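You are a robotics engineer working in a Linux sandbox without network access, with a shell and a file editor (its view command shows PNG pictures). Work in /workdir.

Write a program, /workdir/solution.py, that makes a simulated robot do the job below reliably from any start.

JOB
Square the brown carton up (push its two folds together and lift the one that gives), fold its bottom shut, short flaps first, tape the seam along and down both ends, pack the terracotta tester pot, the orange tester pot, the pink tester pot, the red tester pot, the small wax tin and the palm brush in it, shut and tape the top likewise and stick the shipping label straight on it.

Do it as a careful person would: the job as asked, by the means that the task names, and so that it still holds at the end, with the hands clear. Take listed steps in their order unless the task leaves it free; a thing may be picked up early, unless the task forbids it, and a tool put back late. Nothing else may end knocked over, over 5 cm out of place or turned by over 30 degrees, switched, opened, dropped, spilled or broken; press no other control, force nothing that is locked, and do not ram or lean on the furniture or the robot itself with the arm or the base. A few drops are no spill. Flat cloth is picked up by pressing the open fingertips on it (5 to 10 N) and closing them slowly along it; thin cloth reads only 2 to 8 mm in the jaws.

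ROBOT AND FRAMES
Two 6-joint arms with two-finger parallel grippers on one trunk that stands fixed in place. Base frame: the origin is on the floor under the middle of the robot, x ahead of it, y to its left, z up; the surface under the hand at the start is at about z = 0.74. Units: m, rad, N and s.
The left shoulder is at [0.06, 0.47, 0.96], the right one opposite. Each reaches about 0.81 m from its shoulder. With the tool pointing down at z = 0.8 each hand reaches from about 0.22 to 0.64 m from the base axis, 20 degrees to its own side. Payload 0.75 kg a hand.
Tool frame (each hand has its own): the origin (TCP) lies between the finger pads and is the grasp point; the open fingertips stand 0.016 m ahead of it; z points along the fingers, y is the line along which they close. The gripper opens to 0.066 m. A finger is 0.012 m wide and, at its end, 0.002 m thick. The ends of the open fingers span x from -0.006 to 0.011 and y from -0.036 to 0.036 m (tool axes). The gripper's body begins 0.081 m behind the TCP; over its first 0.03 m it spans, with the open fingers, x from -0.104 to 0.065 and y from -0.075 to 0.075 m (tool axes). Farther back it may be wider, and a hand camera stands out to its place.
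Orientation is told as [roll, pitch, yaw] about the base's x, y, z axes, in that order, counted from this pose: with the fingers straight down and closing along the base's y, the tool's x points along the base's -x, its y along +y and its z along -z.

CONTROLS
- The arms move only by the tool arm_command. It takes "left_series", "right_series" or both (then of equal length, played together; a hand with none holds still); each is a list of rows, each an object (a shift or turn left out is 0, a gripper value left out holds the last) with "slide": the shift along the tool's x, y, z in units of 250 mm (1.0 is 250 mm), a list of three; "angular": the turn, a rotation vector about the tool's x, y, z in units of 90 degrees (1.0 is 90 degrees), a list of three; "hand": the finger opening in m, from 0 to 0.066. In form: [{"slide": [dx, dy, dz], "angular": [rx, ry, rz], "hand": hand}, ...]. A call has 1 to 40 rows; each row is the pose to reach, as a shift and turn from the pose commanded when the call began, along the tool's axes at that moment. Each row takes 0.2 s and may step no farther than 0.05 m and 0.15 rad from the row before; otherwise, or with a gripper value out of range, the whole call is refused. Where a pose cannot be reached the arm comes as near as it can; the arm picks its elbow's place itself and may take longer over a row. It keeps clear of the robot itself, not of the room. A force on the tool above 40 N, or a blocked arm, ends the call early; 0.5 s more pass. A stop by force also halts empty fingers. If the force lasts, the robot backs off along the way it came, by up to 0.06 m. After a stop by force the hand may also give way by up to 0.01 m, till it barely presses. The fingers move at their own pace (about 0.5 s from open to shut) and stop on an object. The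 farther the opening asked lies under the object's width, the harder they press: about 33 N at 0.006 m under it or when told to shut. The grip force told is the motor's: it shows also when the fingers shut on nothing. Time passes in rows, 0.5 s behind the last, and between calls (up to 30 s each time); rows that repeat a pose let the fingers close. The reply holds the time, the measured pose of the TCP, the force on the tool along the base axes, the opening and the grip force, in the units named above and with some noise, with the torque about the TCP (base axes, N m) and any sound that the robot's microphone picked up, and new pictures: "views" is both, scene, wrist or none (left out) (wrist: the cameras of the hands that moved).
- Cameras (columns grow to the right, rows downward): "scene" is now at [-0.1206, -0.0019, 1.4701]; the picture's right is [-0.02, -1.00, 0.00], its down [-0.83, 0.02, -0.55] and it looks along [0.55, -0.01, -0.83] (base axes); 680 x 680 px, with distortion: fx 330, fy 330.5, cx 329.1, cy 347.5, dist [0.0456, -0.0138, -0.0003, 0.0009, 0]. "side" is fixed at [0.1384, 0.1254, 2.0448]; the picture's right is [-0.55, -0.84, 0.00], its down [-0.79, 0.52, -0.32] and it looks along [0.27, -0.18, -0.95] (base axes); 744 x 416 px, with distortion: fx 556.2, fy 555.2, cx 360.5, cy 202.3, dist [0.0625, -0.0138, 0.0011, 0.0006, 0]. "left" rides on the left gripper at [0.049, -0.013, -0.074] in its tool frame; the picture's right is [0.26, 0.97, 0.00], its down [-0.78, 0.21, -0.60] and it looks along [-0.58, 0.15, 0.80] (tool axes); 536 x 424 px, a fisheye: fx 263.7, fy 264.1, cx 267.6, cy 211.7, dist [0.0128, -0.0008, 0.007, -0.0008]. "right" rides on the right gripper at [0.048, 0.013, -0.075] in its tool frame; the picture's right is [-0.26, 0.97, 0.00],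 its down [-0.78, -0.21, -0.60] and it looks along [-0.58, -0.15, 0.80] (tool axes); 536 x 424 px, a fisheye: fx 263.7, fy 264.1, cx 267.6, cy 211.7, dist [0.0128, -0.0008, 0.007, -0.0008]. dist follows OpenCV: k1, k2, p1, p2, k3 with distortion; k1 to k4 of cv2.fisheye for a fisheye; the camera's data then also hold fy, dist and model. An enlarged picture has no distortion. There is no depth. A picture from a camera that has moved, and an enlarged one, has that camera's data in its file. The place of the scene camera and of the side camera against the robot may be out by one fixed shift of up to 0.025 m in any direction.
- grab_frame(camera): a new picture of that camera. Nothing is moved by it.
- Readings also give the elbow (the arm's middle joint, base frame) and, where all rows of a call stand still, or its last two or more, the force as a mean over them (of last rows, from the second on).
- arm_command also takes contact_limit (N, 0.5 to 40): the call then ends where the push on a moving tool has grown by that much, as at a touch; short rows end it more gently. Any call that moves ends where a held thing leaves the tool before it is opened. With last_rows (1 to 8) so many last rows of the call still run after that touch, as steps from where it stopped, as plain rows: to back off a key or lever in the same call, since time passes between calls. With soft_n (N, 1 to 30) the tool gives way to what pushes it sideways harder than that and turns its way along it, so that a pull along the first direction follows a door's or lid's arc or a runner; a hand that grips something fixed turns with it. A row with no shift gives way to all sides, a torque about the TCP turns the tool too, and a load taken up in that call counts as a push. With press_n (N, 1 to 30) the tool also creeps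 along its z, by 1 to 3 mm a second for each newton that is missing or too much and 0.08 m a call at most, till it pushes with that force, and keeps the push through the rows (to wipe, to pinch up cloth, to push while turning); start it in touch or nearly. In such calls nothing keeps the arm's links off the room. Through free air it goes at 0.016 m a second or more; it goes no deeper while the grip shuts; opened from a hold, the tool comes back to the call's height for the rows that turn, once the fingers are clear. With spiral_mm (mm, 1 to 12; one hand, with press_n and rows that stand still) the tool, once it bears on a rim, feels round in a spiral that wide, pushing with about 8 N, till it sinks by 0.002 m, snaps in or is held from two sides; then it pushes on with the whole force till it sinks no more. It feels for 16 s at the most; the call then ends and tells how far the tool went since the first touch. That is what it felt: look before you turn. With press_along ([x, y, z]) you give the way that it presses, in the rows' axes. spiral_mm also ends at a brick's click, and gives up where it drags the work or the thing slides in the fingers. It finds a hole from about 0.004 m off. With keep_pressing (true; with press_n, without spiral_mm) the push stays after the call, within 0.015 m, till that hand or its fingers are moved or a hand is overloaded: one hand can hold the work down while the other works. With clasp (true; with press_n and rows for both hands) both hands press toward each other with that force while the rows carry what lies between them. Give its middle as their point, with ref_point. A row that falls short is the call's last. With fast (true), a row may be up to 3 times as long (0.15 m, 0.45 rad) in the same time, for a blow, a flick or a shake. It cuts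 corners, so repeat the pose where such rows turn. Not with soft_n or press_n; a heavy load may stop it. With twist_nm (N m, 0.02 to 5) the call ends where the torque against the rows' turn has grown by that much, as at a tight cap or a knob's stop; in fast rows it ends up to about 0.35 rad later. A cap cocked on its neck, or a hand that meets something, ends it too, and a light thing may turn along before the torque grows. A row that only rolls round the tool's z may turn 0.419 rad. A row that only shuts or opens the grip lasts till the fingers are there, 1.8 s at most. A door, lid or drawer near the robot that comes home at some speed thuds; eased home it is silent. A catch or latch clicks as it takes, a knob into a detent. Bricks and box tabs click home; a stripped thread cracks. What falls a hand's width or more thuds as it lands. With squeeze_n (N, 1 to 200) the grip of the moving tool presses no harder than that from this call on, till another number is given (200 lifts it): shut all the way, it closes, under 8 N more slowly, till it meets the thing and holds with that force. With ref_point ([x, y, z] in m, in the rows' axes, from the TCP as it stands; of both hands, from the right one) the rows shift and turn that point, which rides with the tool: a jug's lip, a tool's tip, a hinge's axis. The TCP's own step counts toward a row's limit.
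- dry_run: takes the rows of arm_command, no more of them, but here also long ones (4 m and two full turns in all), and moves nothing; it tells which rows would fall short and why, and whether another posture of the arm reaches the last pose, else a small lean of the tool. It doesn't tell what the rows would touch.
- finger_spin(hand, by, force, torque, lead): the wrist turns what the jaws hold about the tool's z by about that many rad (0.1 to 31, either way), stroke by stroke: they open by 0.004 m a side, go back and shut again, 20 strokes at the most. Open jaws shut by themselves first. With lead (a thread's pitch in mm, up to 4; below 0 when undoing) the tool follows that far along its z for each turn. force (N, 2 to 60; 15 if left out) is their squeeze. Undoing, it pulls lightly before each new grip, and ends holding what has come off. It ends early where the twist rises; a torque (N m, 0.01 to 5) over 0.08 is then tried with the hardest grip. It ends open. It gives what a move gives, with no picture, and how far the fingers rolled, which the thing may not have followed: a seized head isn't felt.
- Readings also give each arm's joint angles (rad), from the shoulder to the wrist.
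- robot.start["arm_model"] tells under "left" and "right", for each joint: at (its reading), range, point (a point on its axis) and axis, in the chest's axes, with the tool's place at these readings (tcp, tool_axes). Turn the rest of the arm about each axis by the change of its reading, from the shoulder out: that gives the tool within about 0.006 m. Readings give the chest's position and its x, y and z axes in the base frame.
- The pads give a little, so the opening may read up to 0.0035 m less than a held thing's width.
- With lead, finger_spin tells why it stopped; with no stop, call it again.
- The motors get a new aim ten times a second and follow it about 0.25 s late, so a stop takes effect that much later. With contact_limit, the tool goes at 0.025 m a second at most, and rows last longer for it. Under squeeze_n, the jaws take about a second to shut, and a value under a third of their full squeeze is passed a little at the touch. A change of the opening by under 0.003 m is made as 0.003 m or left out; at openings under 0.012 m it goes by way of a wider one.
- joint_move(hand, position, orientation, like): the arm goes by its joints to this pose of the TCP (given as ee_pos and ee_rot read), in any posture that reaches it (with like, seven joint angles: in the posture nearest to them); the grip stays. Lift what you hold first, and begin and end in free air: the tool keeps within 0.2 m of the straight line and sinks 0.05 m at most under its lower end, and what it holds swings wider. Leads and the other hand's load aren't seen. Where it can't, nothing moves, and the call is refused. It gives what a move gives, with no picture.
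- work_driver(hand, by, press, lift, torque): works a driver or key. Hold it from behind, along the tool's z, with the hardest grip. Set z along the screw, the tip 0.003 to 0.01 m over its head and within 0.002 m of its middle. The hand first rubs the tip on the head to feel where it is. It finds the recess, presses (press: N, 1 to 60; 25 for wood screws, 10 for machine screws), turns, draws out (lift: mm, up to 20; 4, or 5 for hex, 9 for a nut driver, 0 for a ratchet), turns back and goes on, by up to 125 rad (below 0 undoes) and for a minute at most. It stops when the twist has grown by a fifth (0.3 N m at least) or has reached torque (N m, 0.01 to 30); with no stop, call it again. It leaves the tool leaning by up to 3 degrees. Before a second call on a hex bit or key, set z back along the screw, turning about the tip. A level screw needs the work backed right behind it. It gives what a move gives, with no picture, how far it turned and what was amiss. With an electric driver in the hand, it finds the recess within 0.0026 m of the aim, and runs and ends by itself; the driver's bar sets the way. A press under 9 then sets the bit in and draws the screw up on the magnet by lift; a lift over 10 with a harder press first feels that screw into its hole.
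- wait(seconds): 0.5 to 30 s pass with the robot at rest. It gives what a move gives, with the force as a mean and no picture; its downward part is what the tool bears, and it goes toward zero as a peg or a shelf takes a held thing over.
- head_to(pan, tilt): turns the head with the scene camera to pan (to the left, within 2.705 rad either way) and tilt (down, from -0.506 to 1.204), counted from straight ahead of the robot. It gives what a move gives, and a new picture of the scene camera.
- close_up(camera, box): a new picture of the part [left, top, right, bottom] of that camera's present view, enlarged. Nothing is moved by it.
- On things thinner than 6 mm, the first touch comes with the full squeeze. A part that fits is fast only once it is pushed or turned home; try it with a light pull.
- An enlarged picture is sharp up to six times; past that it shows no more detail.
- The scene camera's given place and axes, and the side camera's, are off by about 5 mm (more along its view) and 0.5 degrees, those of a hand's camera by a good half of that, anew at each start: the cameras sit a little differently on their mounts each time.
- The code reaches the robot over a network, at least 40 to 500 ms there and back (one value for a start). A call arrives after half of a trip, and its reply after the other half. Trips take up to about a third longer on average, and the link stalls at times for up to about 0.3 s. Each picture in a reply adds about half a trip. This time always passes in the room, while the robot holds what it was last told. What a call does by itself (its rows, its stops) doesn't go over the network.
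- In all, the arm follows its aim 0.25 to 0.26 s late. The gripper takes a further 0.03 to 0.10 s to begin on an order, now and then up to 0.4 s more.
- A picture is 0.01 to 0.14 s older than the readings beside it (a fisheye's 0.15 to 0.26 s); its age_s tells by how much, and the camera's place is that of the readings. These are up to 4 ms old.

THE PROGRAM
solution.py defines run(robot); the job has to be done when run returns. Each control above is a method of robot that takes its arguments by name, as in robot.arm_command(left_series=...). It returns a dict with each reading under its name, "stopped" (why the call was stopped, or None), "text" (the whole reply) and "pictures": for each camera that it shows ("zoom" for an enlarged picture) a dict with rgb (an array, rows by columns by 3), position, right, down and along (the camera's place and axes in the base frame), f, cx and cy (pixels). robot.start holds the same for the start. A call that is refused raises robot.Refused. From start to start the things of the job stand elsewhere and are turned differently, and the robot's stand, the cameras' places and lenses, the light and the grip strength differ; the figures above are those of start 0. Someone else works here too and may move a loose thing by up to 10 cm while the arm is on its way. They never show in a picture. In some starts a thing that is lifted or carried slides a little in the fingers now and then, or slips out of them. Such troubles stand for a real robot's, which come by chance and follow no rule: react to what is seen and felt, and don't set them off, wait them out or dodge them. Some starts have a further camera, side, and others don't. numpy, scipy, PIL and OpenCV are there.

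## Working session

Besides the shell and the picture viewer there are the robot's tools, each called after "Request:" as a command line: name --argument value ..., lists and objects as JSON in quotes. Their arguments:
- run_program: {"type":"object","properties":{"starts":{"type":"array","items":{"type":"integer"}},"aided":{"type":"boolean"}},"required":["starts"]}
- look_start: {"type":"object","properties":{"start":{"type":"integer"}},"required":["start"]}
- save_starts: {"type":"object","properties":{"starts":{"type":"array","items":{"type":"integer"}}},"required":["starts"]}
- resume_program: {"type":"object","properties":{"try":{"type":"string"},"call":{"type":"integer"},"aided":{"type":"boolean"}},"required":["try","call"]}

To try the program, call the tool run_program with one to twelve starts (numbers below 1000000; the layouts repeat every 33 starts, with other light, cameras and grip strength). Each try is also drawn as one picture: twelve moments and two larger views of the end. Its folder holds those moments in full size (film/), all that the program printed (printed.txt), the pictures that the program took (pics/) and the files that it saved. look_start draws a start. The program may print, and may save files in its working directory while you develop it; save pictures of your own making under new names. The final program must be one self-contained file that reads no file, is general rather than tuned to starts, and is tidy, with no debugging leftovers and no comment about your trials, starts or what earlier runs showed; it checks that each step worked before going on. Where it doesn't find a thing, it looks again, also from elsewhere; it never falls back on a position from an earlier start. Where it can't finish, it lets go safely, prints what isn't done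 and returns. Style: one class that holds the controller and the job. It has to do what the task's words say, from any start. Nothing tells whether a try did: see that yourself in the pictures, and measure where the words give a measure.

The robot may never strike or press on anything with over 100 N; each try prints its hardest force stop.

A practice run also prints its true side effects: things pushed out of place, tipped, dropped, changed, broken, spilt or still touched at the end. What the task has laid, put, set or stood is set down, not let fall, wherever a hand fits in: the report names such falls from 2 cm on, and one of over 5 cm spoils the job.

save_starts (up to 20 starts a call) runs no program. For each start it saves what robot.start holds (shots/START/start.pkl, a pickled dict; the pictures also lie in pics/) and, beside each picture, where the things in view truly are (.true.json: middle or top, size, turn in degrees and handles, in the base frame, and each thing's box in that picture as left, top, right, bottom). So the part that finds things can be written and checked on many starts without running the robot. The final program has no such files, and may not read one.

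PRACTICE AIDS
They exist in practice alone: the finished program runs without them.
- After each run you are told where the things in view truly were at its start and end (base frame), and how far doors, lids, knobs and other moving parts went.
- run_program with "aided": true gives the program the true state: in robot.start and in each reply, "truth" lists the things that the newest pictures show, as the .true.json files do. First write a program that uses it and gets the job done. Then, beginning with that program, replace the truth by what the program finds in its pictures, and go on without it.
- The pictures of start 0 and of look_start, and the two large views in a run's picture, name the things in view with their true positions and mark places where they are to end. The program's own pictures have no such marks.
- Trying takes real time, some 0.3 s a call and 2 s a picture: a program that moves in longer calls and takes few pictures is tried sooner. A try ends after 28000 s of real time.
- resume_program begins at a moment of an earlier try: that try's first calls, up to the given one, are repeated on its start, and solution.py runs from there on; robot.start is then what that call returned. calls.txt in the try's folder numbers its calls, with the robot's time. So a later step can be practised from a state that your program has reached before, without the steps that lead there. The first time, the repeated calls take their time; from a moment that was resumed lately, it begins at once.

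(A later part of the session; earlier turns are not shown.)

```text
truly, parts that move: brown carton back wall turns from 90 (shut) to 0 (open) degrees: 178 at the start, 45 to 178 on the way, 91.7 at the end; brown carton left bottom flap turns from 90 (shut) to 0 (open) degrees: 0 at the start, 0 to 102.8 on the way, 89.9 at the end; brown carton back top flap turns from 90 (shut) to 0 (open) degrees: 0 at the start, 0 to 1.3 on the way, 1.3 at the end; brown carton left wall turns from 90 (shut) to 0 (open) degrees: 2 at the start, 2 to 135 on the way, 88.3 at the end; brown carton back bottom flap turns from 90 (shut) to 0 (open) degrees: 0 at the start, 0 to 90.3 on the way, 90.2 at the end; brown carton front top flap turns from 90 (shut) to 0 (open) degrees: 0 at the start, 0 to 0.4 on the way, 0.4 at the end; brown carton front bottom flap turns from 90 (shut) to 0 (open) degrees: 0 at the start, 0 to 90.3 on the way, 90.2 at the end; brown carton left top flap turns from 90 (shut) to 0 (open) degrees: 0 at the start, 0 to 0.4 on the way, 0.3 at the end
the terracotta pot is not where it was; trying again
the palm brush is not where it was; trying again
the right hand can't reach [ 0.527 -0.171  1.034]; trying again
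the right hand can't reach [ 0.527 -0.171  1.034]; trying again
the right hand can't reach [ 0.527 -0.171  1.034]; trying again
the right hand can't reach [ 0.527 -0.171  1.034]; trying again
the right hand can't reach [ 0.527 -0.171  1.034]; trying again
Stopped, as the right hand can't reach [ 0.527 -0.171  1.034]. Not done: packing; shutting the top; taping the top; labelling.

start 11: the program ran to its end; ended at 1707 s after 868 calls; force stops 0; side effects: none; picture: runs/102_start11/film.png
truly, at the start (base frame, m): brown carton middle [0.43, -0.155, 0.742], turned -90.0 degrees; terracotta tester pot middle [0.287, 0.023, 0.766], turned -173.0 degrees; brown carton inside top [0.385, -0.155, 0.823], turned -90.0 degrees; orange tester pot middle [0.375, 0.084, 0.766], turned -106.0 degrees; pink tester pot middle [0.312, 0.179, 0.766], turned -93.0 degrees; red tester pot middle [0.478, 0.029, 0.766], turned -67.0 degrees; small wax tin middle [0.36, 0.007, 0.754], turned -111.0 degrees; palm brush middle [0.536, 0.181, 0.771], turned 161.0 degrees; shipping label middle [0.59, 0.075, 0.815], turned -90.0 degrees; brown carton left wall middle [0.43, -0.125, 0.748], turned to 2.0 degrees (shut 90.0, open 0.0); brown carton left bottom flap middle [0.343, -0.125, 0.748], turned to 0.0 degrees (shut 90.0, open 0.0); brown carton front bottom flap middle [0.339, -0.155, 0.742], turned to 0.0 degrees (shut 90.0, open 0.0); brown carton back wall middle [0.43, -0.315, 0.751], turned to 178.0 degrees (shut 90.0, open 0.0); brown carton back bottom flap middle [0.339, -0.315, 0.751], turned to 0.0 degrees (shut 90.0, open 0.0); brown carton left top flap middle [0.517, -0.125, 0.748], turned to 0.0 degrees (shut 90.0, open 0.0); brown carton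 front top flap middle [0.521, -0.155, 0.742], turned to 0.0 degrees (shut 90.0, open 0.0)
truly, at the end (base frame, m): brown carton middle [0.468, -0.145, 0.792], turned -59.0 degrees; terracotta tester pot middle [0.439, -0.172, 0.769], turned 132.0 degrees; brown carton inside top [0.398, -0.186, 0.748], turned -59.0 degrees; orange tester pot middle [0.365, -0.21, 0.769], turned 31.0 degrees; pink tester pot middle [0.465, -0.223, 0.773], turned -150.0 degrees; red tester pot middle [0.4, -0.263, 0.773], turned 136.0 degrees; small wax tin middle [0.405, -0.116, 0.761], turned -166.0 degrees; palm brush middle [0.336, -0.157, 0.778], turned -83.0 degrees; shipping label middle [0.369, -0.205, 0.845], turned -149.0 degrees; red tape gun middle [0.476, -0.566, 0.769], turned 11.0 degrees; brown carton right top flap middle [0.434, -0.25, 0.839], turned to 89.9 degrees (shut 90.0, open 0.0); brown carton back top flap middle [0.365, -0.211, 0.843], turned to 90.2 degrees (shut 90.0, open 0.0); brown carton back wall middle [0.33, -0.232, 0.792], turned to 91.7 degrees (shut 90.0, open 0.0); brown carton right wall middle [0.456, -0.285, 0.792], turned to 88.3 degrees (shut 90.0, open 0.0); spindle middle [0.365, -0.815, 0.808], turned -90.0 degrees; brown carton back bottom flap middle [0.365, -0.211, 0.742], turned to 90.0 degrees (shut 90.0, open 0.0)
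truly, parts that move: brown carton left wall turns from 90 (shut) to 0 (open) degrees: 2 at the start, 2 to 135 on the way, 88.3 at the end; brown carton left bottom flap turns from 90 (shut) to 0 (open) degrees: 0 at the start, 0 to 105.3 on the way, 89.7 at the end; brown carton front bottom flap turns from 90 (shut) to 0 (open) degrees: 0 at the start, 0 to 90.3 on the way, 90 at the end; brown carton back wall turns from 90 (shut) to 0 (open) degrees: 178 at the start, 45 to 178 on the way, 91.7 at the end; brown carton back bottom flap turns from 90 (shut) to 0 (open) degrees: 0 at the start, 0 to 90.3 on the way, 90 at the end; brown carton left top flap turns from 90 (shut) to 0 (open) degrees: 0 at the start, 0 to 103.1 on the way, 89.9 at the end; brown carton front top flap turns from 90 (shut) to 0 (open) degrees: 0 at the start, -0.2 to 90.3 on the way, 90.2 at the end; brown carton back top flap turns from 90 (shut) to 0 (open) degrees: 0 at the start, 0 to 90.3 on the way, 90.2 at the end
the fingers missed the terracotta pot; trying again
The carton is packed, taped and labelled.

start 13: the program ran to its end; ended at 831 s after 418 calls; force stops 0; side effects: none; picture: runs/102_start13/film.png
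truly, at the start (base frame, m): terracotta tester pot middle [0.391, 0.027, 0.766], turned 76.0 degrees; brown carton inside top [0.411, -0.214, 0.823], turned -103.0 degrees; orange tester pot middle [0.321, 0.031, 0.766], turned -10.0 degrees; pink tester pot middle [0.407, 0.108, 0.766], turned -172.0 degrees; red tester pot middle [0.545, -0.05, 0.766], turned -48.0 degrees; small wax tin middle [0.547, 0.117, 0.754], turned -179.0 degrees; palm brush middle [0.421, -0.045, 0.771], turned 142.0 degrees; shipping label middle [0.636, 0.055, 0.815], turned -97.0 degrees; brown carton left wall middle [0.461, -0.194, 0.748], turned to 2.0 degrees (shut 90.0, open 0.0); brown carton back wall middle [0.419, -0.38, 0.751], turned to 178.0 degrees (shut 90.0, open 0.0); brown carton front bottom flap middle [0.365, -0.204, 0.742], turned to 0.0 degrees (shut 90.0, open 0.0); brown carton left bottom flap middle [0.375, -0.175, 0.748], turned to 0.0 degrees (shut 90.0, open 0.0); brown carton back bottom flap middle [0.33, -0.36, 0.751], turned to 0.0 degrees (shut 90.0, open 0.0); brown carton left top flap middle [0.546, -0.214, 0.748], turned to 0.0 degrees (shut 90.0, open 0.0); brown carton front top flap middle [0.543, -0.244, 0.742], turned to 0.0 degrees (shut 90.0, open 0.0); brown carton back top flap middle [0.508, -0.4, 0.751], turned to 0.0 degrees (shut 90.0, open 0.0)
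truly, at the end (base frame, m): brown carton middle [0.325, -0.222, 0.871], turned -59.0 degrees; terracotta tester pot middle [0.391, 0.027, 0.766], turned 76.0 degrees; brown carton inside top [0.394, -0.179, 0.916], turned -59.0 degrees; orange tester pot middle [0.326, 0.109, 0.766], turned -16.0 degrees; pink tester pot middle [0.407, 0.108, 0.766], turned -172.0 degrees; red tester pot middle [0.49, 0.059, 0.766], turned -104.0 degrees; small wax tin middle [0.547, 0.117, 0.754], turned -179.0 degrees; palm brush middle [0.611, -0.062, 0.771], turned -175.0 degrees; shipping label middle [0.636, 0.055, 0.815], turned -97.0 degrees; brown carton right wall middle [0.454, -0.276, 0.871], turned to 88.5 degrees (shut 90.0, open 0.0); brown carton right bottom flap middle [0.433, -0.241, 0.918], turned to 90.0 degrees (shut 90.0, open 0.0); brown carton front bottom flap middle [0.359, -0.201, 0.922], turned to 90.2 degrees (shut 90.0, open 0.0); brown carton right top flap middle [0.454, -0.277, 0.784], turned to 0.0 degrees (shut 90.0, open 0.0); brown carton front top flap middle [0.324, -0.222, 0.78], turned to -0.4 degrees (shut 90.0, open 0.0); brown carton back bottom flap middle [0.432, -0.161, 0.922], turned to 90.3 degrees (shut 90.0, open 0.0); red tape gun middle [0.575, -0.658, 0.769], turned 43.0 degrees
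truly, parts that move: brown carton left wall turns from 90 (shut) to 0 (open) degrees: 2 at the start, 2 to 134.4 on the way, 88.5 at the end; brown carton back wall turns from 90 (shut) to 0 (open) degrees: 178 at the start, 45.6 to 178 on the way, 91.5 at the end; brown carton front bottom flap turns from 90 (shut) to 0 (open) degrees: 0 at the start, -0.7 to 90.3 on the way, 90.2 at the end; brown carton left bottom flap turns from 90 (shut) to 0 (open) degrees: 0 at the start, 0 to 105.2 on the way, 90 at the end; brown carton back bottom flap turns from 90 (shut) to 0 (open) degrees: 0 at the start, 0 to 90.3 on the way, 90.3 at the end; brown carton left top flap turns from 90 (shut) to 0 (open) degrees: 0 at the start, 0 to 0 on the way, -0 at the end; brown carton front top flap turns from 90 (shut) to 0 (open) degrees: 0 at the start, -0.4 to 0.3 on the way, -0.4 at the end; brown carton back top flap turns from 90 (shut) to 0 (open) degrees: 0 at the start, 0 to 1.5 on the way, 1.5 at the end
the palm brush is not where it was; trying again
Stopped, as stopped in row 6 (right hand): the held thing left the tool; the commanded pose is now the measured one. Not done: taping the bottom; packing; shutting the top; taping the top; labelling.

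start 14: the program ran to its end; ended at 134 s after 59 calls; force stops 0; side effects: none; picture: runs/102_start14/film.png
truly, at the start (base frame, m): brown carton middle [0.433, -0.185, 0.742], turned -69.0 degrees; terracotta tester pot middle [0.317, 0.06, 0.766], turned 131.0 degrees; brown carton inside top [0.391, -0.201, 0.823], turned -69.0 degrees; orange tester pot middle [0.292, 0.185, 0.766], turned 35.0 degrees; pink tester pot middle [0.403, -0.006, 0.766], turned -156.0 degrees; red tester pot middle [0.512, 0.069, 0.766], turned 18.0 degrees; small wax tin middle [0.411, 0.082, 0.754], turned -22.0 degrees; palm brush middle [0.325, -0.023, 0.771], turned 12.0 degrees; shipping label middle [0.618, 0.059, 0.815], turned -78.0 degrees; brown carton left bottom flap middle [0.34, -0.188, 0.748], turned to 0.0 degrees (shut 90.0, open 0.0); brown carton front bottom flap middle [0.347, -0.217, 0.742], turned to 0.0 degrees (shut 90.0, open 0.0); brown carton left wall middle [0.422, -0.156, 0.748], turned to 2.0 degrees (shut 90.0, open 0.0); brown carton left top flap middle [0.503, -0.125, 0.748], turned to 0.0 degrees (shut 90.0, open 0.0); brown carton front top flap middle [0.518, -0.152, 0.742], turned to 0.0 degrees (shut 90.0, open 0.0); brown carton back bottom flap middle [0.405, -0.367, 0.751], turned to 0.0 degrees (shut 90.0, open 0.0); brown carton back wall middle [0.49, -0.334, 0.751], turned to 178.0 degrees (shut 90.0, open 0.0)
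truly, at the end (base frame, m): brown carton middle [0.433, -0.185, 0.742], turned -69.0 degrees; terracotta tester pot middle [0.317, 0.06, 0.766], turned 131.0 degrees; brown carton inside top [0.391, -0.201, 0.823], turned -69.0 degrees; orange tester pot middle [0.292, 0.185, 0.766], turned 35.0 degrees; pink tester pot middle [0.403, -0.006, 0.766], turned -156.0 degrees; red tester pot middle [0.512, 0.069, 0.766], turned 18.0 degrees; small wax tin middle [0.411, 0.082, 0.754], turned -22.0 degrees; palm brush middle [0.325, -0.023, 0.771], turned 12.0 degrees; shipping label middle [0.618, 0.059, 0.815], turned -78.0 degrees; red tape gun middle [0.473, -0.522, 0.769], turned 4.0 degrees; brown carton back bottom flap middle [0.405, -0.367, 0.751], turned to 0.0 degrees (shut 90.0, open 0.0); spindle middle [0.365, -0.815, 0.808], turned -90.0 degrees; brown carton back wall middle [0.49, -0.334, 0.751], turned to 178.0 degrees (shut 90.0, open 0.0); spindle middle [0.365, -0.875, 0.808], turned -90.0 degrees; brown carton front bottom flap middle [0.347, -0.217, 0.742], turned to 0.0 degrees (shut 90.0, open 0.0); brown carton left bottom flap middle [0.34, -0.188, 0.748], turned to 0.0 degrees (shut 90.0, open 0.0)
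truly, parts that move: brown carton left bottom flap turns from 90 (shut) to 0 (open) degrees: 0 at the start, 0 to 0 on the way, 0 at the end; brown carton front bottom flap turns from 90 (shut) to 0 (open) degrees: 0 at the start, 0 to 0 on the way, 0 at the end; brown carton left wall turns from 90 (shut) to 0 (open) degrees: 2 at the start, 2 to 2 on the way, 2 at the end; brown carton left top flap turns from 90 (shut) to 0 (open) degrees: 0 at the start, 0 to 0 on the way, 0 at the end; brown carton front top flap turns from 90 (shut) to 0 (open) degrees: 0 at the start, 0 to 0 on the way, 0 at the end; brown carton back bottom flap turns from 90 (shut) to 0 (open) degrees: 0 at the start, 0 to 0 on the way, 0 at the end; brown carton back wall turns from 90 (shut) to 0 (open) degrees: 178 at the start, 178 to 178 on the way, 178 at the end; brown carton back top flap turns from 90 (shut) to 0 (open) degrees: 0 at the start, 0 to 0 on the way, 0 at the end

start 22: the program ran to its end; ended at 204 s after 194 calls; force stops 0; side effects: none; picture: runs/102_start22/film.png
truly, at the start (base frame, m): brown carton middle [0.48, -0.005, 0.742], turned -90.0 degrees; terracotta tester pot middle [0.656, 0.117, 0.766], turned 44.0 degrees; brown carton inside top [0.435, -0.005, 0.823], turned -90.0 degrees; orange tester pot middle [0.316, 0.181, 0.766], turned 121.0 degrees; pink tester pot middle [0.449, 0.139, 0.766], turned -119.0 degrees; red tester pot middle [0.467, 0.268, 0.766], turned -69.0 degrees; small wax tin middle [0.548, 0.328, 0.754], turned -126.0 degrees; palm brush middle [0.35, 0.31, 0.771], turned 65.0 degrees; shipping label middle [0.64, 0.225, 0.815], turned -90.0 degrees; brown carton left bottom flap middle [0.393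, 0.025, 0.748], turned to 0.0 degrees (shut 90.0, open 0.0); brown carton front bottom flap middle [0.389, -0.005, 0.742], turned to 0.0 degrees (shut 90.0, open 0.0); brown carton left wall middle [0.48, 0.025, 0.748], turned to 2.0 degrees (shut 90.0, open 0.0); brown carton back bottom flap middle [0.389, -0.165, 0.751], turned to 0.0 degrees (shut 90.0, open 0.0); brown carton back wall middle [0.48, -0.165, 0.751], turned to 178.0 degrees (shut 90.0, open 0.0); brown carton left top flap middle [0.567, 0.025, 0.748], turned to 0.0 degrees (shut 90.0, open 0.0); brown carton front top flap middle [0.571, -0.005, 0.742], turned to 0.0 degrees (shut 90.0, open 0.0)
truly, at the end (base frame, m): terracotta tester pot middle [0.656, 0.117, 0.766], turned 44.0 degrees; brown carton inside top [0.435, -0.005, 0.823], turned -90.0 degrees; orange tester pot middle [0.316, 0.181, 0.766], turned 121.0 degrees; pink tester pot middle [0.449, 0.139, 0.766], turned -119.0 degrees; red tester pot middle [0.467, 0.268, 0.766], turned -69.0 degrees; small wax tin middle [0.548, 0.328, 0.754], turned -126.0 degrees; palm brush middle [0.35, 0.31, 0.771], turned 65.0 degrees; shipping label middle [0.64, 0.225, 0.815], turned -90.0 degrees; spindle middle [0.415, -0.665, 0.808], turned -90.0 degrees; spindle middle [0.415, -0.725, 0.808], turned -90.0 degrees; red tape gun middle [0.514, -0.416, 0.769], turned 10.0 degrees; cracked spindle middle [0.57, -0.753, 0.818], turned -90.0 degrees; brown carton right bottom flap middle [0.393, -0.195, 0.745], turned to -0.0 degrees (shut 90.0, open 0.0); spindle middle [0.57, -0.803, 0.818], turned -90.0 degrees; brown carton back bottom flap middle [0.389, -0.165, 0.751], turned to 0.0 degrees (shut 90.0, open 0.0)
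truly, parts that move: brown carton left bottom flap turns from 90 (shut) to 0 (open) degrees: 0 at the start, 0 to 0 on the way, 0 at the end; brown carton front bottom flap turns from 90 (shut) to 0 (open) degrees: 0 at the start, 0 to 0 on the way, 0 at the end; brown carton left wall turns from 90 (shut) to 0 (open) degrees: 2 at the start, 2 to 2 on the way, 2 at the end; brown carton back bottom flap turns from 90 (shut) to 0 (open) degrees: 0 at the start, 0 to 0 on the way, 0 at the end; brown carton back wall turns from 90 (shut) to 0 (open) degrees: 178 at the start, 178 to 178 on the way, 178 at the end; brown carton left top flap turns from 90 (shut) to 0 (open) degrees: 0 at the start, 0 to 0 on the way, 0 at the end; brown carton front top flap turns from 90 (shut) to 0 (open) degrees: 0 at the start, 0 to 0 on the way, 0 at the end; brown carton right bottom flap turns from 90 (shut) to 0 (open) degrees: -0 at the start, -0 to -0 on the way, -0 at the end
the right hand can't reach [ 0.527 -0.171  1.034]; trying again
the right hand can't reach [ 0.527 -0.171  1.034]; trying again
the right hand can't reach [ 0.527 -0.171  1.034]; trying again
the right hand can't reach [ 0.527 -0.171  1.034]; trying again
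the right hand can't reach [ 0.527 -0.171  1.034]; trying again
the right hand can't reach [ 0.527 -0.171  1.034]; trying again
the right hand can't reach [ 0.527 -0.171  1.034]; trying again
Stopped, as the right hand can't reach [ 0.527 -0.171  1.034]. Not done: squaring the carton up; folding the bottom shut; taping the bottom; packing; shutting the top; taping the top; labelling.
```

```bash
cd /workdir; for s in 14 22; do echo "== $s"; tail -12 runs/102_start$s/log.txt | cut -c1-330; done; for s in 1 13; do echo "== $s"; grep -v "^  @" runs/102_start$s/log.txt | tail -32 | cut -c1-170; done
```

```text
== 14
  #8 flat [  0.484  -0.274 -68.319] err 22 -14 0.5
  #53 flat [  0.484  -0.274 -68.317] err 22 -14 0.5
  #56 gun [ 0.437 -0.542  3.586] err 2 -2 -0.4
e 1994, in script line 1829, in work line 1815, in <lambda> line 1739, in attempt line 1750, in look_round line 1901, in find_label line 1034, in find_label line 1024, in find_fixture line 995, in searches line 1117, in hurdles line 1105, in fixtures TypeError: 'NoneType' object is not subscriptable
end #59 t=124 real=116
== 22
  seeks  70/85 67/86 67/87 63/88 51/91 -0/0
#152 t=174 real=180 > let_go left
#156 t=181 real=182 > let_go right
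  #161 flat [  0.478  -0.085 -89.919] err -2 0 0.1
  seeks  70/86 67/86 67/87 63/88 51/91 -0/0
#169 t=184 real=193 > let_go left
#173 t=191 real=196 > let_go right
  #178 flat [  0.478  -0.085 -89.941] err -2 0 0.1
  seeks  69/86 67/86 67/87 63/88 51/91 -0/0
#186 t=194 real=206 > let_go left
#190 t=201 real=212 > let_go right
end #194 t=204 real=214
== 1
#277 t=651 real=587 > hold_seam
  #285 box [ 0.394 -0.184  0.922] -60.4 q 0.92 skew 3.1 [90 90 89 90] err -1 1 0 1.0 n4
#285 t=672 real=610 > take_gun
  #288 gun [ 0.536 -0.615 26.776] 
  #293 confirm [ 0 -2] q 0.66 err [4 0]
#298 t=695 real=639 > start_strip
  hold q 0.86 40.5 [-2 -2 -2]
  #303 [164  20   5] true [165  18   7] ax [-5 -3] lean 52 rot [0 0 0] F [ 9  6 -6] box 0 o21.6 rip rip rip rip rip rip rip rip rip rip snap
#317 t=736 real=699 > finish_strip
   #332 heard ['snap']
#336 t=784 real=752 > let_go right
#340 t=797 real=764 > put_gun_back
  taped 0.5 -0.1134
#366 t=860 real=813 > hold_seam
  #374 box [ 0.394 -0.183  0.922] -60.6 q 0.93 skew 2.5 [90 90 90 90] err -1 2 0 0.7 n4
#374 t=882 real=841 > take_gun
  #377 gun [ 0.545 -0.612 26.885] 
  #382 confirm [ 0 -2] q 0.65 err [4 0]
#387 t=904 real=875 > start_strip
  hold q 0.86 41.0 [-3 -1 -2]
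  #392 [162  23   4] true [164  21   7] ax [-6 -3] lean 53 rot [1 0 0] F [ 9  5 -6] box 0 o21.6 snap
#406 t=946 real=929 > finish_strip
   #421 heard ['snap']
#425 t=995 real=985 > let_go right
#429 t=1008 real=998 > put_gun_back
   #430 ['stopped in row 14 (right hand): the held thing left the tool; the commanded pose is now the measured one']
   #430 heard ['thud']
#430 !! put_gun_back: stopped in row 14 (right hand): the held thing left the tool; the commanded pose is now the measured one
#430 !! let_go: stopped in row 14 (right hand): the held thing left the tool; the commanded pose is now the measured one
#430 t=1012 real=1001 > let_go left
#434 t=1016 real=1004 > let_go right
end #438 t=1029 real=1011
== 13
#254 t=481 real=399 > hold_seam
  #262 box [ 0.392 -0.185  0.922] -58.3 q 0.89 skew 4.2 [90 90 90 90] err -1 -5 0 0.6 n4
#262 t=502 real=420 > take_gun
  #265 gun [  0.449  -0.675 -10.132] 
  #270 confirm [ 2 -1] q 0.68 err [-2 -4]
#275 t=520 real=444 > start_strip
  hold q 0.84 40.1 [-1 -2 -3]
  #280 [166  19   5] true [165  24   8] ax [-4 -3] lean 53 rot [ 0 -1 -1] F [10  6 -5] box 0 o22.0
#294 t=559 real=497 > finish_strip
   #309 heard ['snap']
#313 t=602 real=546 > let_go right
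#317 t=614 real=556 > put_gun_back
  taped 0.0 -0.1134
#343 t=674 real=597 > hold_seam
  #351 box [ 0.392 -0.185  0.922] -58.3 q 0.88 skew 4.4 [90 90 89 90] err 1 -5 0 0.5 n4
#351 t=694 real=618 > take_gun
  #354 gun [ 0.454 -0.674 -9.387] 
  #359 confirm [ 3 -1] q 0.68 err [-2 -4]
#364 t=711 real=644 > start_strip
  hold q 0.85 40.0 [ 1 -7 -3]
  #369 [170  18   2] true [166  22   6] ax [-4 -2] lean 52 rot [ 1 -1  0] F [10  6 -6] box -1 o22.0 rip rip rip rip rip rip rip rip rip rip snap
#383 t=751 real=700 > finish_strip
   #398 heard ['snap']
#402 t=794 real=751 > let_go right
#406 t=806 real=762 > put_gun_back
   #410 ['stopped in row 6 (right hand): the held thing left the tool; the commanded pose is now the measured one']
   #410 heard ['thud']
#410 !! put_gun_back: stopped in row 6 (right hand): the held thing left the tool; the commanded pose is now the measured one
#410 !! let_go: stopped in row 6 (right hand): the held thing left the tool; the commanded pose is now the measured one
#410 t=817 real=774 > let_go left
#414 t=820 real=776 > let_go right
end #418 t=831 real=783
```

```bash
cd /workdir; wc -l src/*.py; cat src/10_geom.py
```

```text
  319 src/10_geom.py
  171 src/20_see.py
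  183 src/25_fit.py
  218 src/30_ctrl.py
  205 src/40_look.py
  116 src/45_carry.py
  169 src/50_square.py
   67 src/55_flaps.py
  171 src/60_tape.py
   82 src/65_pack.py
  135 src/70_job.py
 1836 total
"""Makes up a flat carton, tapes it, packs it and labels it with two arms."""
import collections
import contextlib
import itertools

import cv2
import numpy as np
from scipy.ndimage import maximum_filter1d
from scipy.optimize import least_squares
from scipy.spatial.transform import Rotation

X, Y, Z = np.eye(3)
HANDS = ("left", "right")
CAMERAS = HANDS + ("scene",)
TOOL_DOWN = np.diag([-1.0, 1.0, -1.0])
Row = collections.namedtuple("Row", "sent aim opening push way joints")
Errors = collections.namedtuple("Errors", "seat joints base")
Thing = collections.namedtuple("Thing", "width height grip rings")

# The arm: shoulder places, link lengths, joint ranges and joint stiffness (N m / rad).
SHOULDER = {"left": np.array([0.06, 0.47, 0.96]), "right": np.array([0.06, -0.47, 0.96])}
UPPER_ARM = np.array([0.0595, 0.0, 0.3])
FOREARM, WRIST_TO_TCP = 0.3, 0.1998
JOINT_RANGE = np.array([[-3.054, 3.054], [-1.815, 1.221], [0.2, 3.106],
                        [-3.054, 3.054], [-1.832, 2.199], [-3.054, 3.054]])
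JOINT_STIFFNESS = np.array([60.0, 265.0, 227.0, 10.4, 37.0, 10.4])
TIP = np.array([0.0045, 0.0, 0.016])
OPEN = 0.066
JOINT_SIGN = {"left": np.array([-1, 1, 1, -1, 1, -1]), "right": np.ones(6)}
FINGER_END = np.array([[0.0149, 0.043, -0.009], [0.009, 0.035, 0.016], [0.009, 0.0328, 0.016],
                       [-0.0002, 0.0328, 0.016], [-0.0051, 0.033, -0.009]])
HAND_PARTS = [((-0.022, 0.022), (-0.075, 0.075), (-0.106, -0.081)), ((-0.113, -0.06), (-0.021, 0.021), (-0.145, -0.1)),
              ((0.034, 0.065), (-0.027, 0.027), (-0.098, -0.068)), ((-0.03, 0.03), (-0.03, 0.03), (-0.23, -0.106))]
HAND_STRUTS = [((-0.07, -0.02), (-0.015, 0.015), (-0.17, -0.12)), ((-0.025, 0.025), (-0.055, 0.055), (-0.15, -0.1))]
HAND_CAMERA = np.array([0.049, 0.0, -0.074])
PARKED = {"left": (np.array([0.3, 0.42, 1.0]), TOOL_DOWN), "right": (np.array([0.28, -0.52, 1.0]), TOOL_DOWN)}
HEAD_PAN, HEAD_TILT = -0.2, 0.9
LOOKOUTS = [("right", (0.56, -0.15)), ("left", (0.45, 0.08)), ("right", (0.5, -0.55)), ("left", (0.56, 0.2))]

# The table and the carton.
TABLE = 0.74
LENGTH, WIDTH, HEIGHT, FLAP, CARD, SLOT = 0.22, 0.16, 0.102, 0.08, 0.0034, 0.0074
FLAT_TOP, SHORT_HINGE, LONG_HINGE = 0.0122, 0.1117, 0.0817
CLASP, SHOVE = 6, 0.11

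# Where the box is worked on, and where it is laid on its side to be turned over: x, y and the heading of its length.
WORK, ON_SIDE = np.array([[0.395, -0.19, -59.0], [0.46, -0.14, -73.0]])

# Colours, as ranges of lightness, warmth and greenness against the bare table.
COLOURS = {"card": ((0.2, 1.9), (0.105, 0.6), (-0.04, 0.04)), "tape": ((0.2, 1.9), (0.28, 0.7), (-0.04, 0.04)),
           "red": ((0.2, 1.9), (0.28, 0.9), (-0.4, -0.11)), "paint": ((0.2, 1.9), (0.18, 0.9), (-0.4, -0.035)),
           "black": ((0, 0.53), (-0.2, 0.2), (-0.1, 0.1)), "paper": ((1.45, 9), (-0.08, 0.1), (-0.04, 0.04)),
           "lid": ((0.35, 1.3), (0.06, 0.17), (-0.005, 0.04)), "wood": ((0.4, 1.9), (0.09, 0.3), (0.007, 0.04)),
           "dark": ((0, 0.68), (-0.2, 0.06), (-0.04, 0.04)), "table": ((0.5, 1.5), (-0.06, 0.07), (-0.025, 0.025))}
PAINTS = {"terracotta pot": (0.38, -0.08), "orange pot": (0.49, -0.06), "pink pot": (0.27, -0.25), "red pot": (0.45, -0.21)}

# The things to pack: width, height, width and level of the grip, and the rings (radius, from, to, colour) that they are made of.
POT = Thing(0.045, 0.052, (0.045, 0.043), [(0.021, 0, 0.006, "paint"), (0.021, 0.006, 0.035, "any"), (0.021, 0.035, 0.04, "paint"),
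                                           (0.0225, 0.04, 0.052, "black"), (0.0162, 0.052, 0.052, "paint")])
THINGS = {**dict.fromkeys(PAINTS, POT),
          "wax tin": Thing(0.054, 0.028, (0.054, 0.02), [(0.027, 0, 0.028, "any"), (0.0235, 0.028, 0.028, "lid")]),
          "palm brush": Thing(0.04, 0.062, (0.03, 0.036), [(0.02, 0.004, 0.02, "wood"), (0.0145, 0.027, 0.036, "any"),
                                                           (0.0165, 0.04, 0.06, "wood")])}
LABEL, LABEL_LEVEL, LABEL_ACROSS = np.array([0.114, 0.076]), 0.815, -0.037
FEEDER = ((-0.03, 0.085), (-0.058, 0.058), (-0.075, -0.001))

# The things' places in the box: along, across, and the way that the hand leans.
PLACES = [(0, 0.04, 90), (-0.003, -0.04, -103), (0.06, 0.037, 48), (0.06, -0.037, -48), (-0.06, 0.037, 132), (-0.06, -0.037, -132)]
PACKING_TILT, PAD, FLOOR = 30, np.array([0.0045, 0.0, 0.008]), 0.0075

# The tape gun, in its own axes: from the middle of its roller, x toward its nose, z up as it lies.
GUN_LEVEL, ROLLER = 0.768, 0.012
GUN_ROLL, GUN_GRIP = np.array([[-0.106, 0.06, 0.0], [-0.181, 0.0345, -0.017]])
GUN_HELD = np.array([34.0, 0.003, -0.0035, -0.004])
TAPE_DOWN, ON_END, ON_TOP = 0.05, LENGTH / 2 + CARD + ROLLER, CARD / 2 + ROLLER


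def vec(*values):
    return np.array(values, float)


def unit(v):
    return np.asarray(v, float) / np.linalg.norm(v)


def sin(degrees):
    return np.sin(np.radians(degrees))


def cos(degrees):
    return np.cos(np.radians(degrees))


def turn(axis, degrees):
    return Rotation.from_rotvec(unit(axis) * np.radians(degrees)).as_matrix()


def rotvec(R):
    return Rotation.from_matrix(R).as_rotvec()


def between(start, end, t):
    """The pose that lies a share t of the way from one pose to another."""
    return start[0] + t * (end[0] - start[0]), start[1] @ Rotation.from_rotvec(t * rotvec(start[1].T @ end[1])).as_matrix()


def steps_between(start, end, length, angle):
    return max(np.linalg.norm(end[0] - start[0]) / length, np.linalg.norm(rotvec(start[1].T @ end[1])) / angle)


def heading(degrees):
    return vec(np.cos(np.radians(degrees)), np.sin(np.radians(degrees)), 0.0)


def bearing(v):
    return np.degrees(np.arctan2(v[1], v[0]))


def wrap(degrees, period=360.0):
    return (degrees + period / 2) % period - period / 2


def frame(z, y):
    """Tool axes with the fingers along z that close as nearly as possible along y."""
    z = unit(z)
    y = unit(np.asarray(y, float) - z * (z @ y))
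    return np.stack([np.cross(y, z), y, z], axis=1)


def slant(toward, degrees):
    """The direction that leans from straight down toward a level direction."""
    return np.sin(np.radians(degrees)) * unit(toward) - np.cos(np.radians(degrees)) * Z


def leaning(toward, tilt, roll=0.0):
    """Tool axes that lean by tilt toward a bearing; unrolled, the hand's camera is on the lower side."""
    return frame(slant(heading(toward), tilt), heading(toward + 90)) @ turn(Z, roll)


def tipped(point, R, opening=None, push=None):
    """A waypoint that puts the middle between the fingertips at a point."""
    return point - R @ TIP, R, opening, push


def reaching(hand, point, tilt, opening=None, push=None, roll=0.0):
    """A waypoint for the fingertips with the hand leaning in its arm's plane, so that the forearm need not roll."""
    return tipped(point, leaning(bearing(point - SHOULDER[hand]), tilt, roll), opening, push)


def looking(point, toward, tilt, distance):
    """A waypoint from which the hand's camera sees a point past the fingertips, along a slanting line."""
    R = leaning(toward, tilt - 15)
    return point - distance * slant(heading(toward), tilt) - R @ HAND_CAMERA, R


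def hand_points(p, R, opening):
    """Points on the outside of a hand."""
    points = [point for part in HAND_PARTS for point in itertools.product(*(np.linspace(*span, 4) for span in part))]
    points += [(x, side * (opening / 2 + 0.003 + 0.022 * t), 0.016 - 0.071 * t)
               for t in np.linspace(0, 1, 8) for x in (-0.028 * t, 0.0045, 0.009 + 0.019 * t) for side in (-1, 1)]
    return p + np.array(points) @ R.T


def level_of(place, z):
    return vec(place[0], place[1], z)


def block(middle, top, radius=0.0, half=(0.0, 0.0), axis=X):
    """Something that stands on the table: a rectangle that is widened by a radius."""
    return np.asarray(middle[:2], float), np.array([axis[:2], np.cross(Z, axis)[:2]]), np.array(half), radius, top


def outline(ground):
    """Points on the table round a block's rectangle."""
    middle, axes, half = ground[:3]
    own = [pair for t in np.linspace(-1, 1, 17) for side in (-1, 1) for pair in ((t, side), (side, t))]
    return np.c_[middle + own * half @ axes, np.full(len(own), TABLE)]


def beside(points, ground):
    """The level distances of points from a block."""
    middle, axes, half, radius = ground[:4]
    beyond = np.abs((points[:, :2] - middle) @ axes.T) - half
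    return np.linalg.norm(np.maximum(beyond, 0), axis=1) + np.minimum(beyond.max(axis=1), 0) - radius


def clearance(points, blocks):
    """The least distance of points from blocks."""
    least = 1.0
    for ground in blocks:
        aside, above = beside(points, ground), points[:, 2] - ground[4]
        least = min(least, np.where((aside > 0) & (above > 0), np.hypot(aside, above), np.maximum(aside, above)).min())
    return least


def lift_over(p, R, blocks):
    """By how much a hand, with room for a thing in it, has to rise to pass over blocks."""
    points = np.r_[hand_points(p, R, OPEN), p + cylinder(0.03, -0.055, 0)]
    return max([0] + [np.max(ground[4] + 0.012 - points[beside(points, ground) < 0.02, 2], initial=0) for ground in blocks])


def fold_holds(place, level=0.009):
    """Waypoints on the flat carton's middle line: for the left fingertips, the right hand's outer one, and that at the rising fold."""
    along = heading(place[2])
    fold = level_of(place, TABLE) - (LENGTH + WIDTH) / 2 * along

    def left(d, z, tilt=20, push=None):
        return tipped(fold + d * along + z * Z, leaning(place[2], tilt), 0.04, push)

    def right(d, z, push=None, tilt=25):
        return tipped(fold + d * along + z * Z + 0.015 * slant(-along, 90 + tilt), leaning(place[2] + 180, tilt, 90), 0.03, push)

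    def corner(angle, inward, down=0.0, slid=0.0, **more):
        return right(slid + LENGTH - inward + WIDTH * cos(angle), WIDTH * sin(angle) + level - 0.0056 - down, **more)

    return left, right, corner


def wall_hold(roll, centre, axis, angle=0.0, out=0.0, opening=None, lean=0.0):
    """A waypoint for pinching the upper wall of the lying carton from its near end, with the carton turned up by an angle."""
    R = turn(axis, angle)
    inward, top = R @ np.cross(Z, axis), R @ Z
    spot = centre + top * (WIDTH + CARD) / 2 - inward * (HEIGHT / 2 - 0.01 + out) + axis * out * np.tan(np.radians(lean))
    return tipped(spot, frame(inward * cos(lean) - axis * sin(lean), roll * top), opening)


PLATFORM = block((-0.13, 0), 0.85, 0, (0.31, 0.8))
WORK_GROUND = [block(WORK, 1.0, 0.02, (0.115, 0.1), heading(WORK[2])), block(ON_SIDE, 1.0, 0.01, (0.115, 0.09), heading(ON_SIDE[2]))]


def about_y(a):
    return np.array([[np.cos(a), 0, np.sin(a)], [0, 1, 0], [-np.sin(a), 0, np.cos(a)]])


def about_z(a):
    return np.array([[np.cos(a), -np.sin(a), 0], [np.sin(a), np.cos(a), 0], [0, 0, 1]])


def arm_chain(hand, q):
    """Pose of the TCP, and a point on and the direction of each joint's axis."""
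    upper = about_z(q[0]) @ about_y(q[1])
    fore = upper @ about_y(q[2])
    rolled = fore @ about_z(q[3])
    R = rolled @ about_y(q[4]) @ about_z(q[5])
    elbow = SHOULDER[hand] + upper @ UPPER_ARM
    wrist = elbow + FOREARM * fore[:, 2]
    points = np.array([SHOULDER[hand], SHOULDER[hand], elbow, wrist, wrist, wrist])
    axes = np.array([Z, upper[:, 1], upper[:, 1], fore[:, 2], rolled[:, 1], R[:, 2]])
    return wrist + WRIST_TO_TCP * R[:, 2], R, points, axes


def postures(hand, p, R):
    """The joint angles (elbow up, wrist bent either way) for a pose of the TCP; none beyond the reach."""
    w = p - WRIST_TO_TCP * R[:, 2] - SHOULDER[hand]
    upper, lean = np.linalg.norm(UPPER_ARM), np.arctan2(UPPER_ARM[0], UPPER_ARM[2])
    cosine = (w @ w - upper ** 2 - FOREARM ** 2) / (2 * upper * FOREARM)
    if abs(cosine) > 1:
        return []
    bend = np.arccos(cosine)
    waist = np.arctan2(w[1], w[0])
    rise = np.arctan2(np.hypot(w[0], w[1]), w[2]) - np.arctan2(FOREARM * np.sin(bend), upper + FOREARM * cosine)
    M = (about_z(waist) @ about_y(rise + bend)).T @ R
    return [vec(waist, rise - lean, bend + lean, np.arctan2(way * M[1, 2], way * M[0, 2]),
                way * np.arccos(np.clip(M[2, 2], -1, 1)), np.arctan2(way * M[2, 1], -way * M[2, 0])) for way in (1, -1)]


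def arm_joints(hand, p, R, near):
    """The joint angles for a pose that follow on from others without a jump; None beyond the reach."""
    found = [near + wrap(q - near, 2 * np.pi) for q in postures(hand, p, R)]
    return min(found, key=lambda q: np.abs(q - near).sum(), default=None)


def eased_joints(hand, p, R, near):
    """Like arm_joints, but with the wrist nearly straight the tool's axes give a little, so that the forearm rolls slowly."""
    q = arm_joints(hand, p, R, near)
    if q is None or abs(q[3] - near[3]) < 0.05 + 0.5 * abs(q[4]):
        return q
    roll = near[3] + (0.05 + 0.5 * abs(q[4])) * np.sign(q[3] - near[3])

    def miss(others):
        place, axes = arm_chain(hand, np.insert(others, 3, roll))[:2]
        return np.r_[place - p, 0.02 * rotvec(axes.T @ R)]

    return np.insert(least_squares(miss, np.delete(near, 3)).x, 3, roll)


def joint_margin(q):
    """How far (rad) the joints stay from their ends, and the wrist from the arm's own base; negative beyond them."""
    if q is None:
        return -1.0
    wrist = about_y(q[1]) @ (UPPER_ARM + FOREARM * about_y(q[2])[:, 2])
    return min(np.min(q - JOINT_RANGE[:, 0]), np.min(JOINT_RANGE[:, 1] - q), q[2] - 0.3, 4 * (np.linalg.norm(wrist) - 0.135))


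def path_margin(hand, q, path):
    """The least margin of the joints, and of the elbow and the wrist from being straight, along waypoints."""
    least = 1.0
    for start, end in zip(path[:1] + path, path):
        for t in np.linspace(0, 1, int(steps_between(start, end, 0.04, 0.2)) + 2)[1:]:
            q = arm_joints(hand, *between(start, end, t), q)
            if q is None:
                return -1.0
            least = min(least, joint_margin(q), q[2] - 0.52, 0.05 + abs(q[4]) / 2)
    return least


def joint_lag(hand, q, way, force, contact):
    """How far the soft joints rest from their command: sag, a load on the tool, and friction against their way."""
    p, R, points, axes = arm_chain(hand, q)

    def lever(point, pull=-Z):
        return np.einsum("ij,ij->i", np.cross(point - points, pull), axes)

    tool, wrist, elbow = lever(p), lever(points[3]), lever(points[2])
    g1, g2 = tool[1] + (wrist[1] + elbow[1]) / 2, tool[2] + wrist[2] / 2
    sag = vec(0, 22 * g1 + 0.7, 21 * g2, 85 * tool[3], 15 * tool[4] + 0.7, 0) / 1000
    friction = vec(5, 10.7 * abs(g1) + 3.1, 7 * abs(g2) + 4.7, 2.3, 3.3, 4.7) / 1000
    extra = lever(p + R @ contact, force) / JOINT_STIFFNESS
    return sag + extra - way * friction
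```

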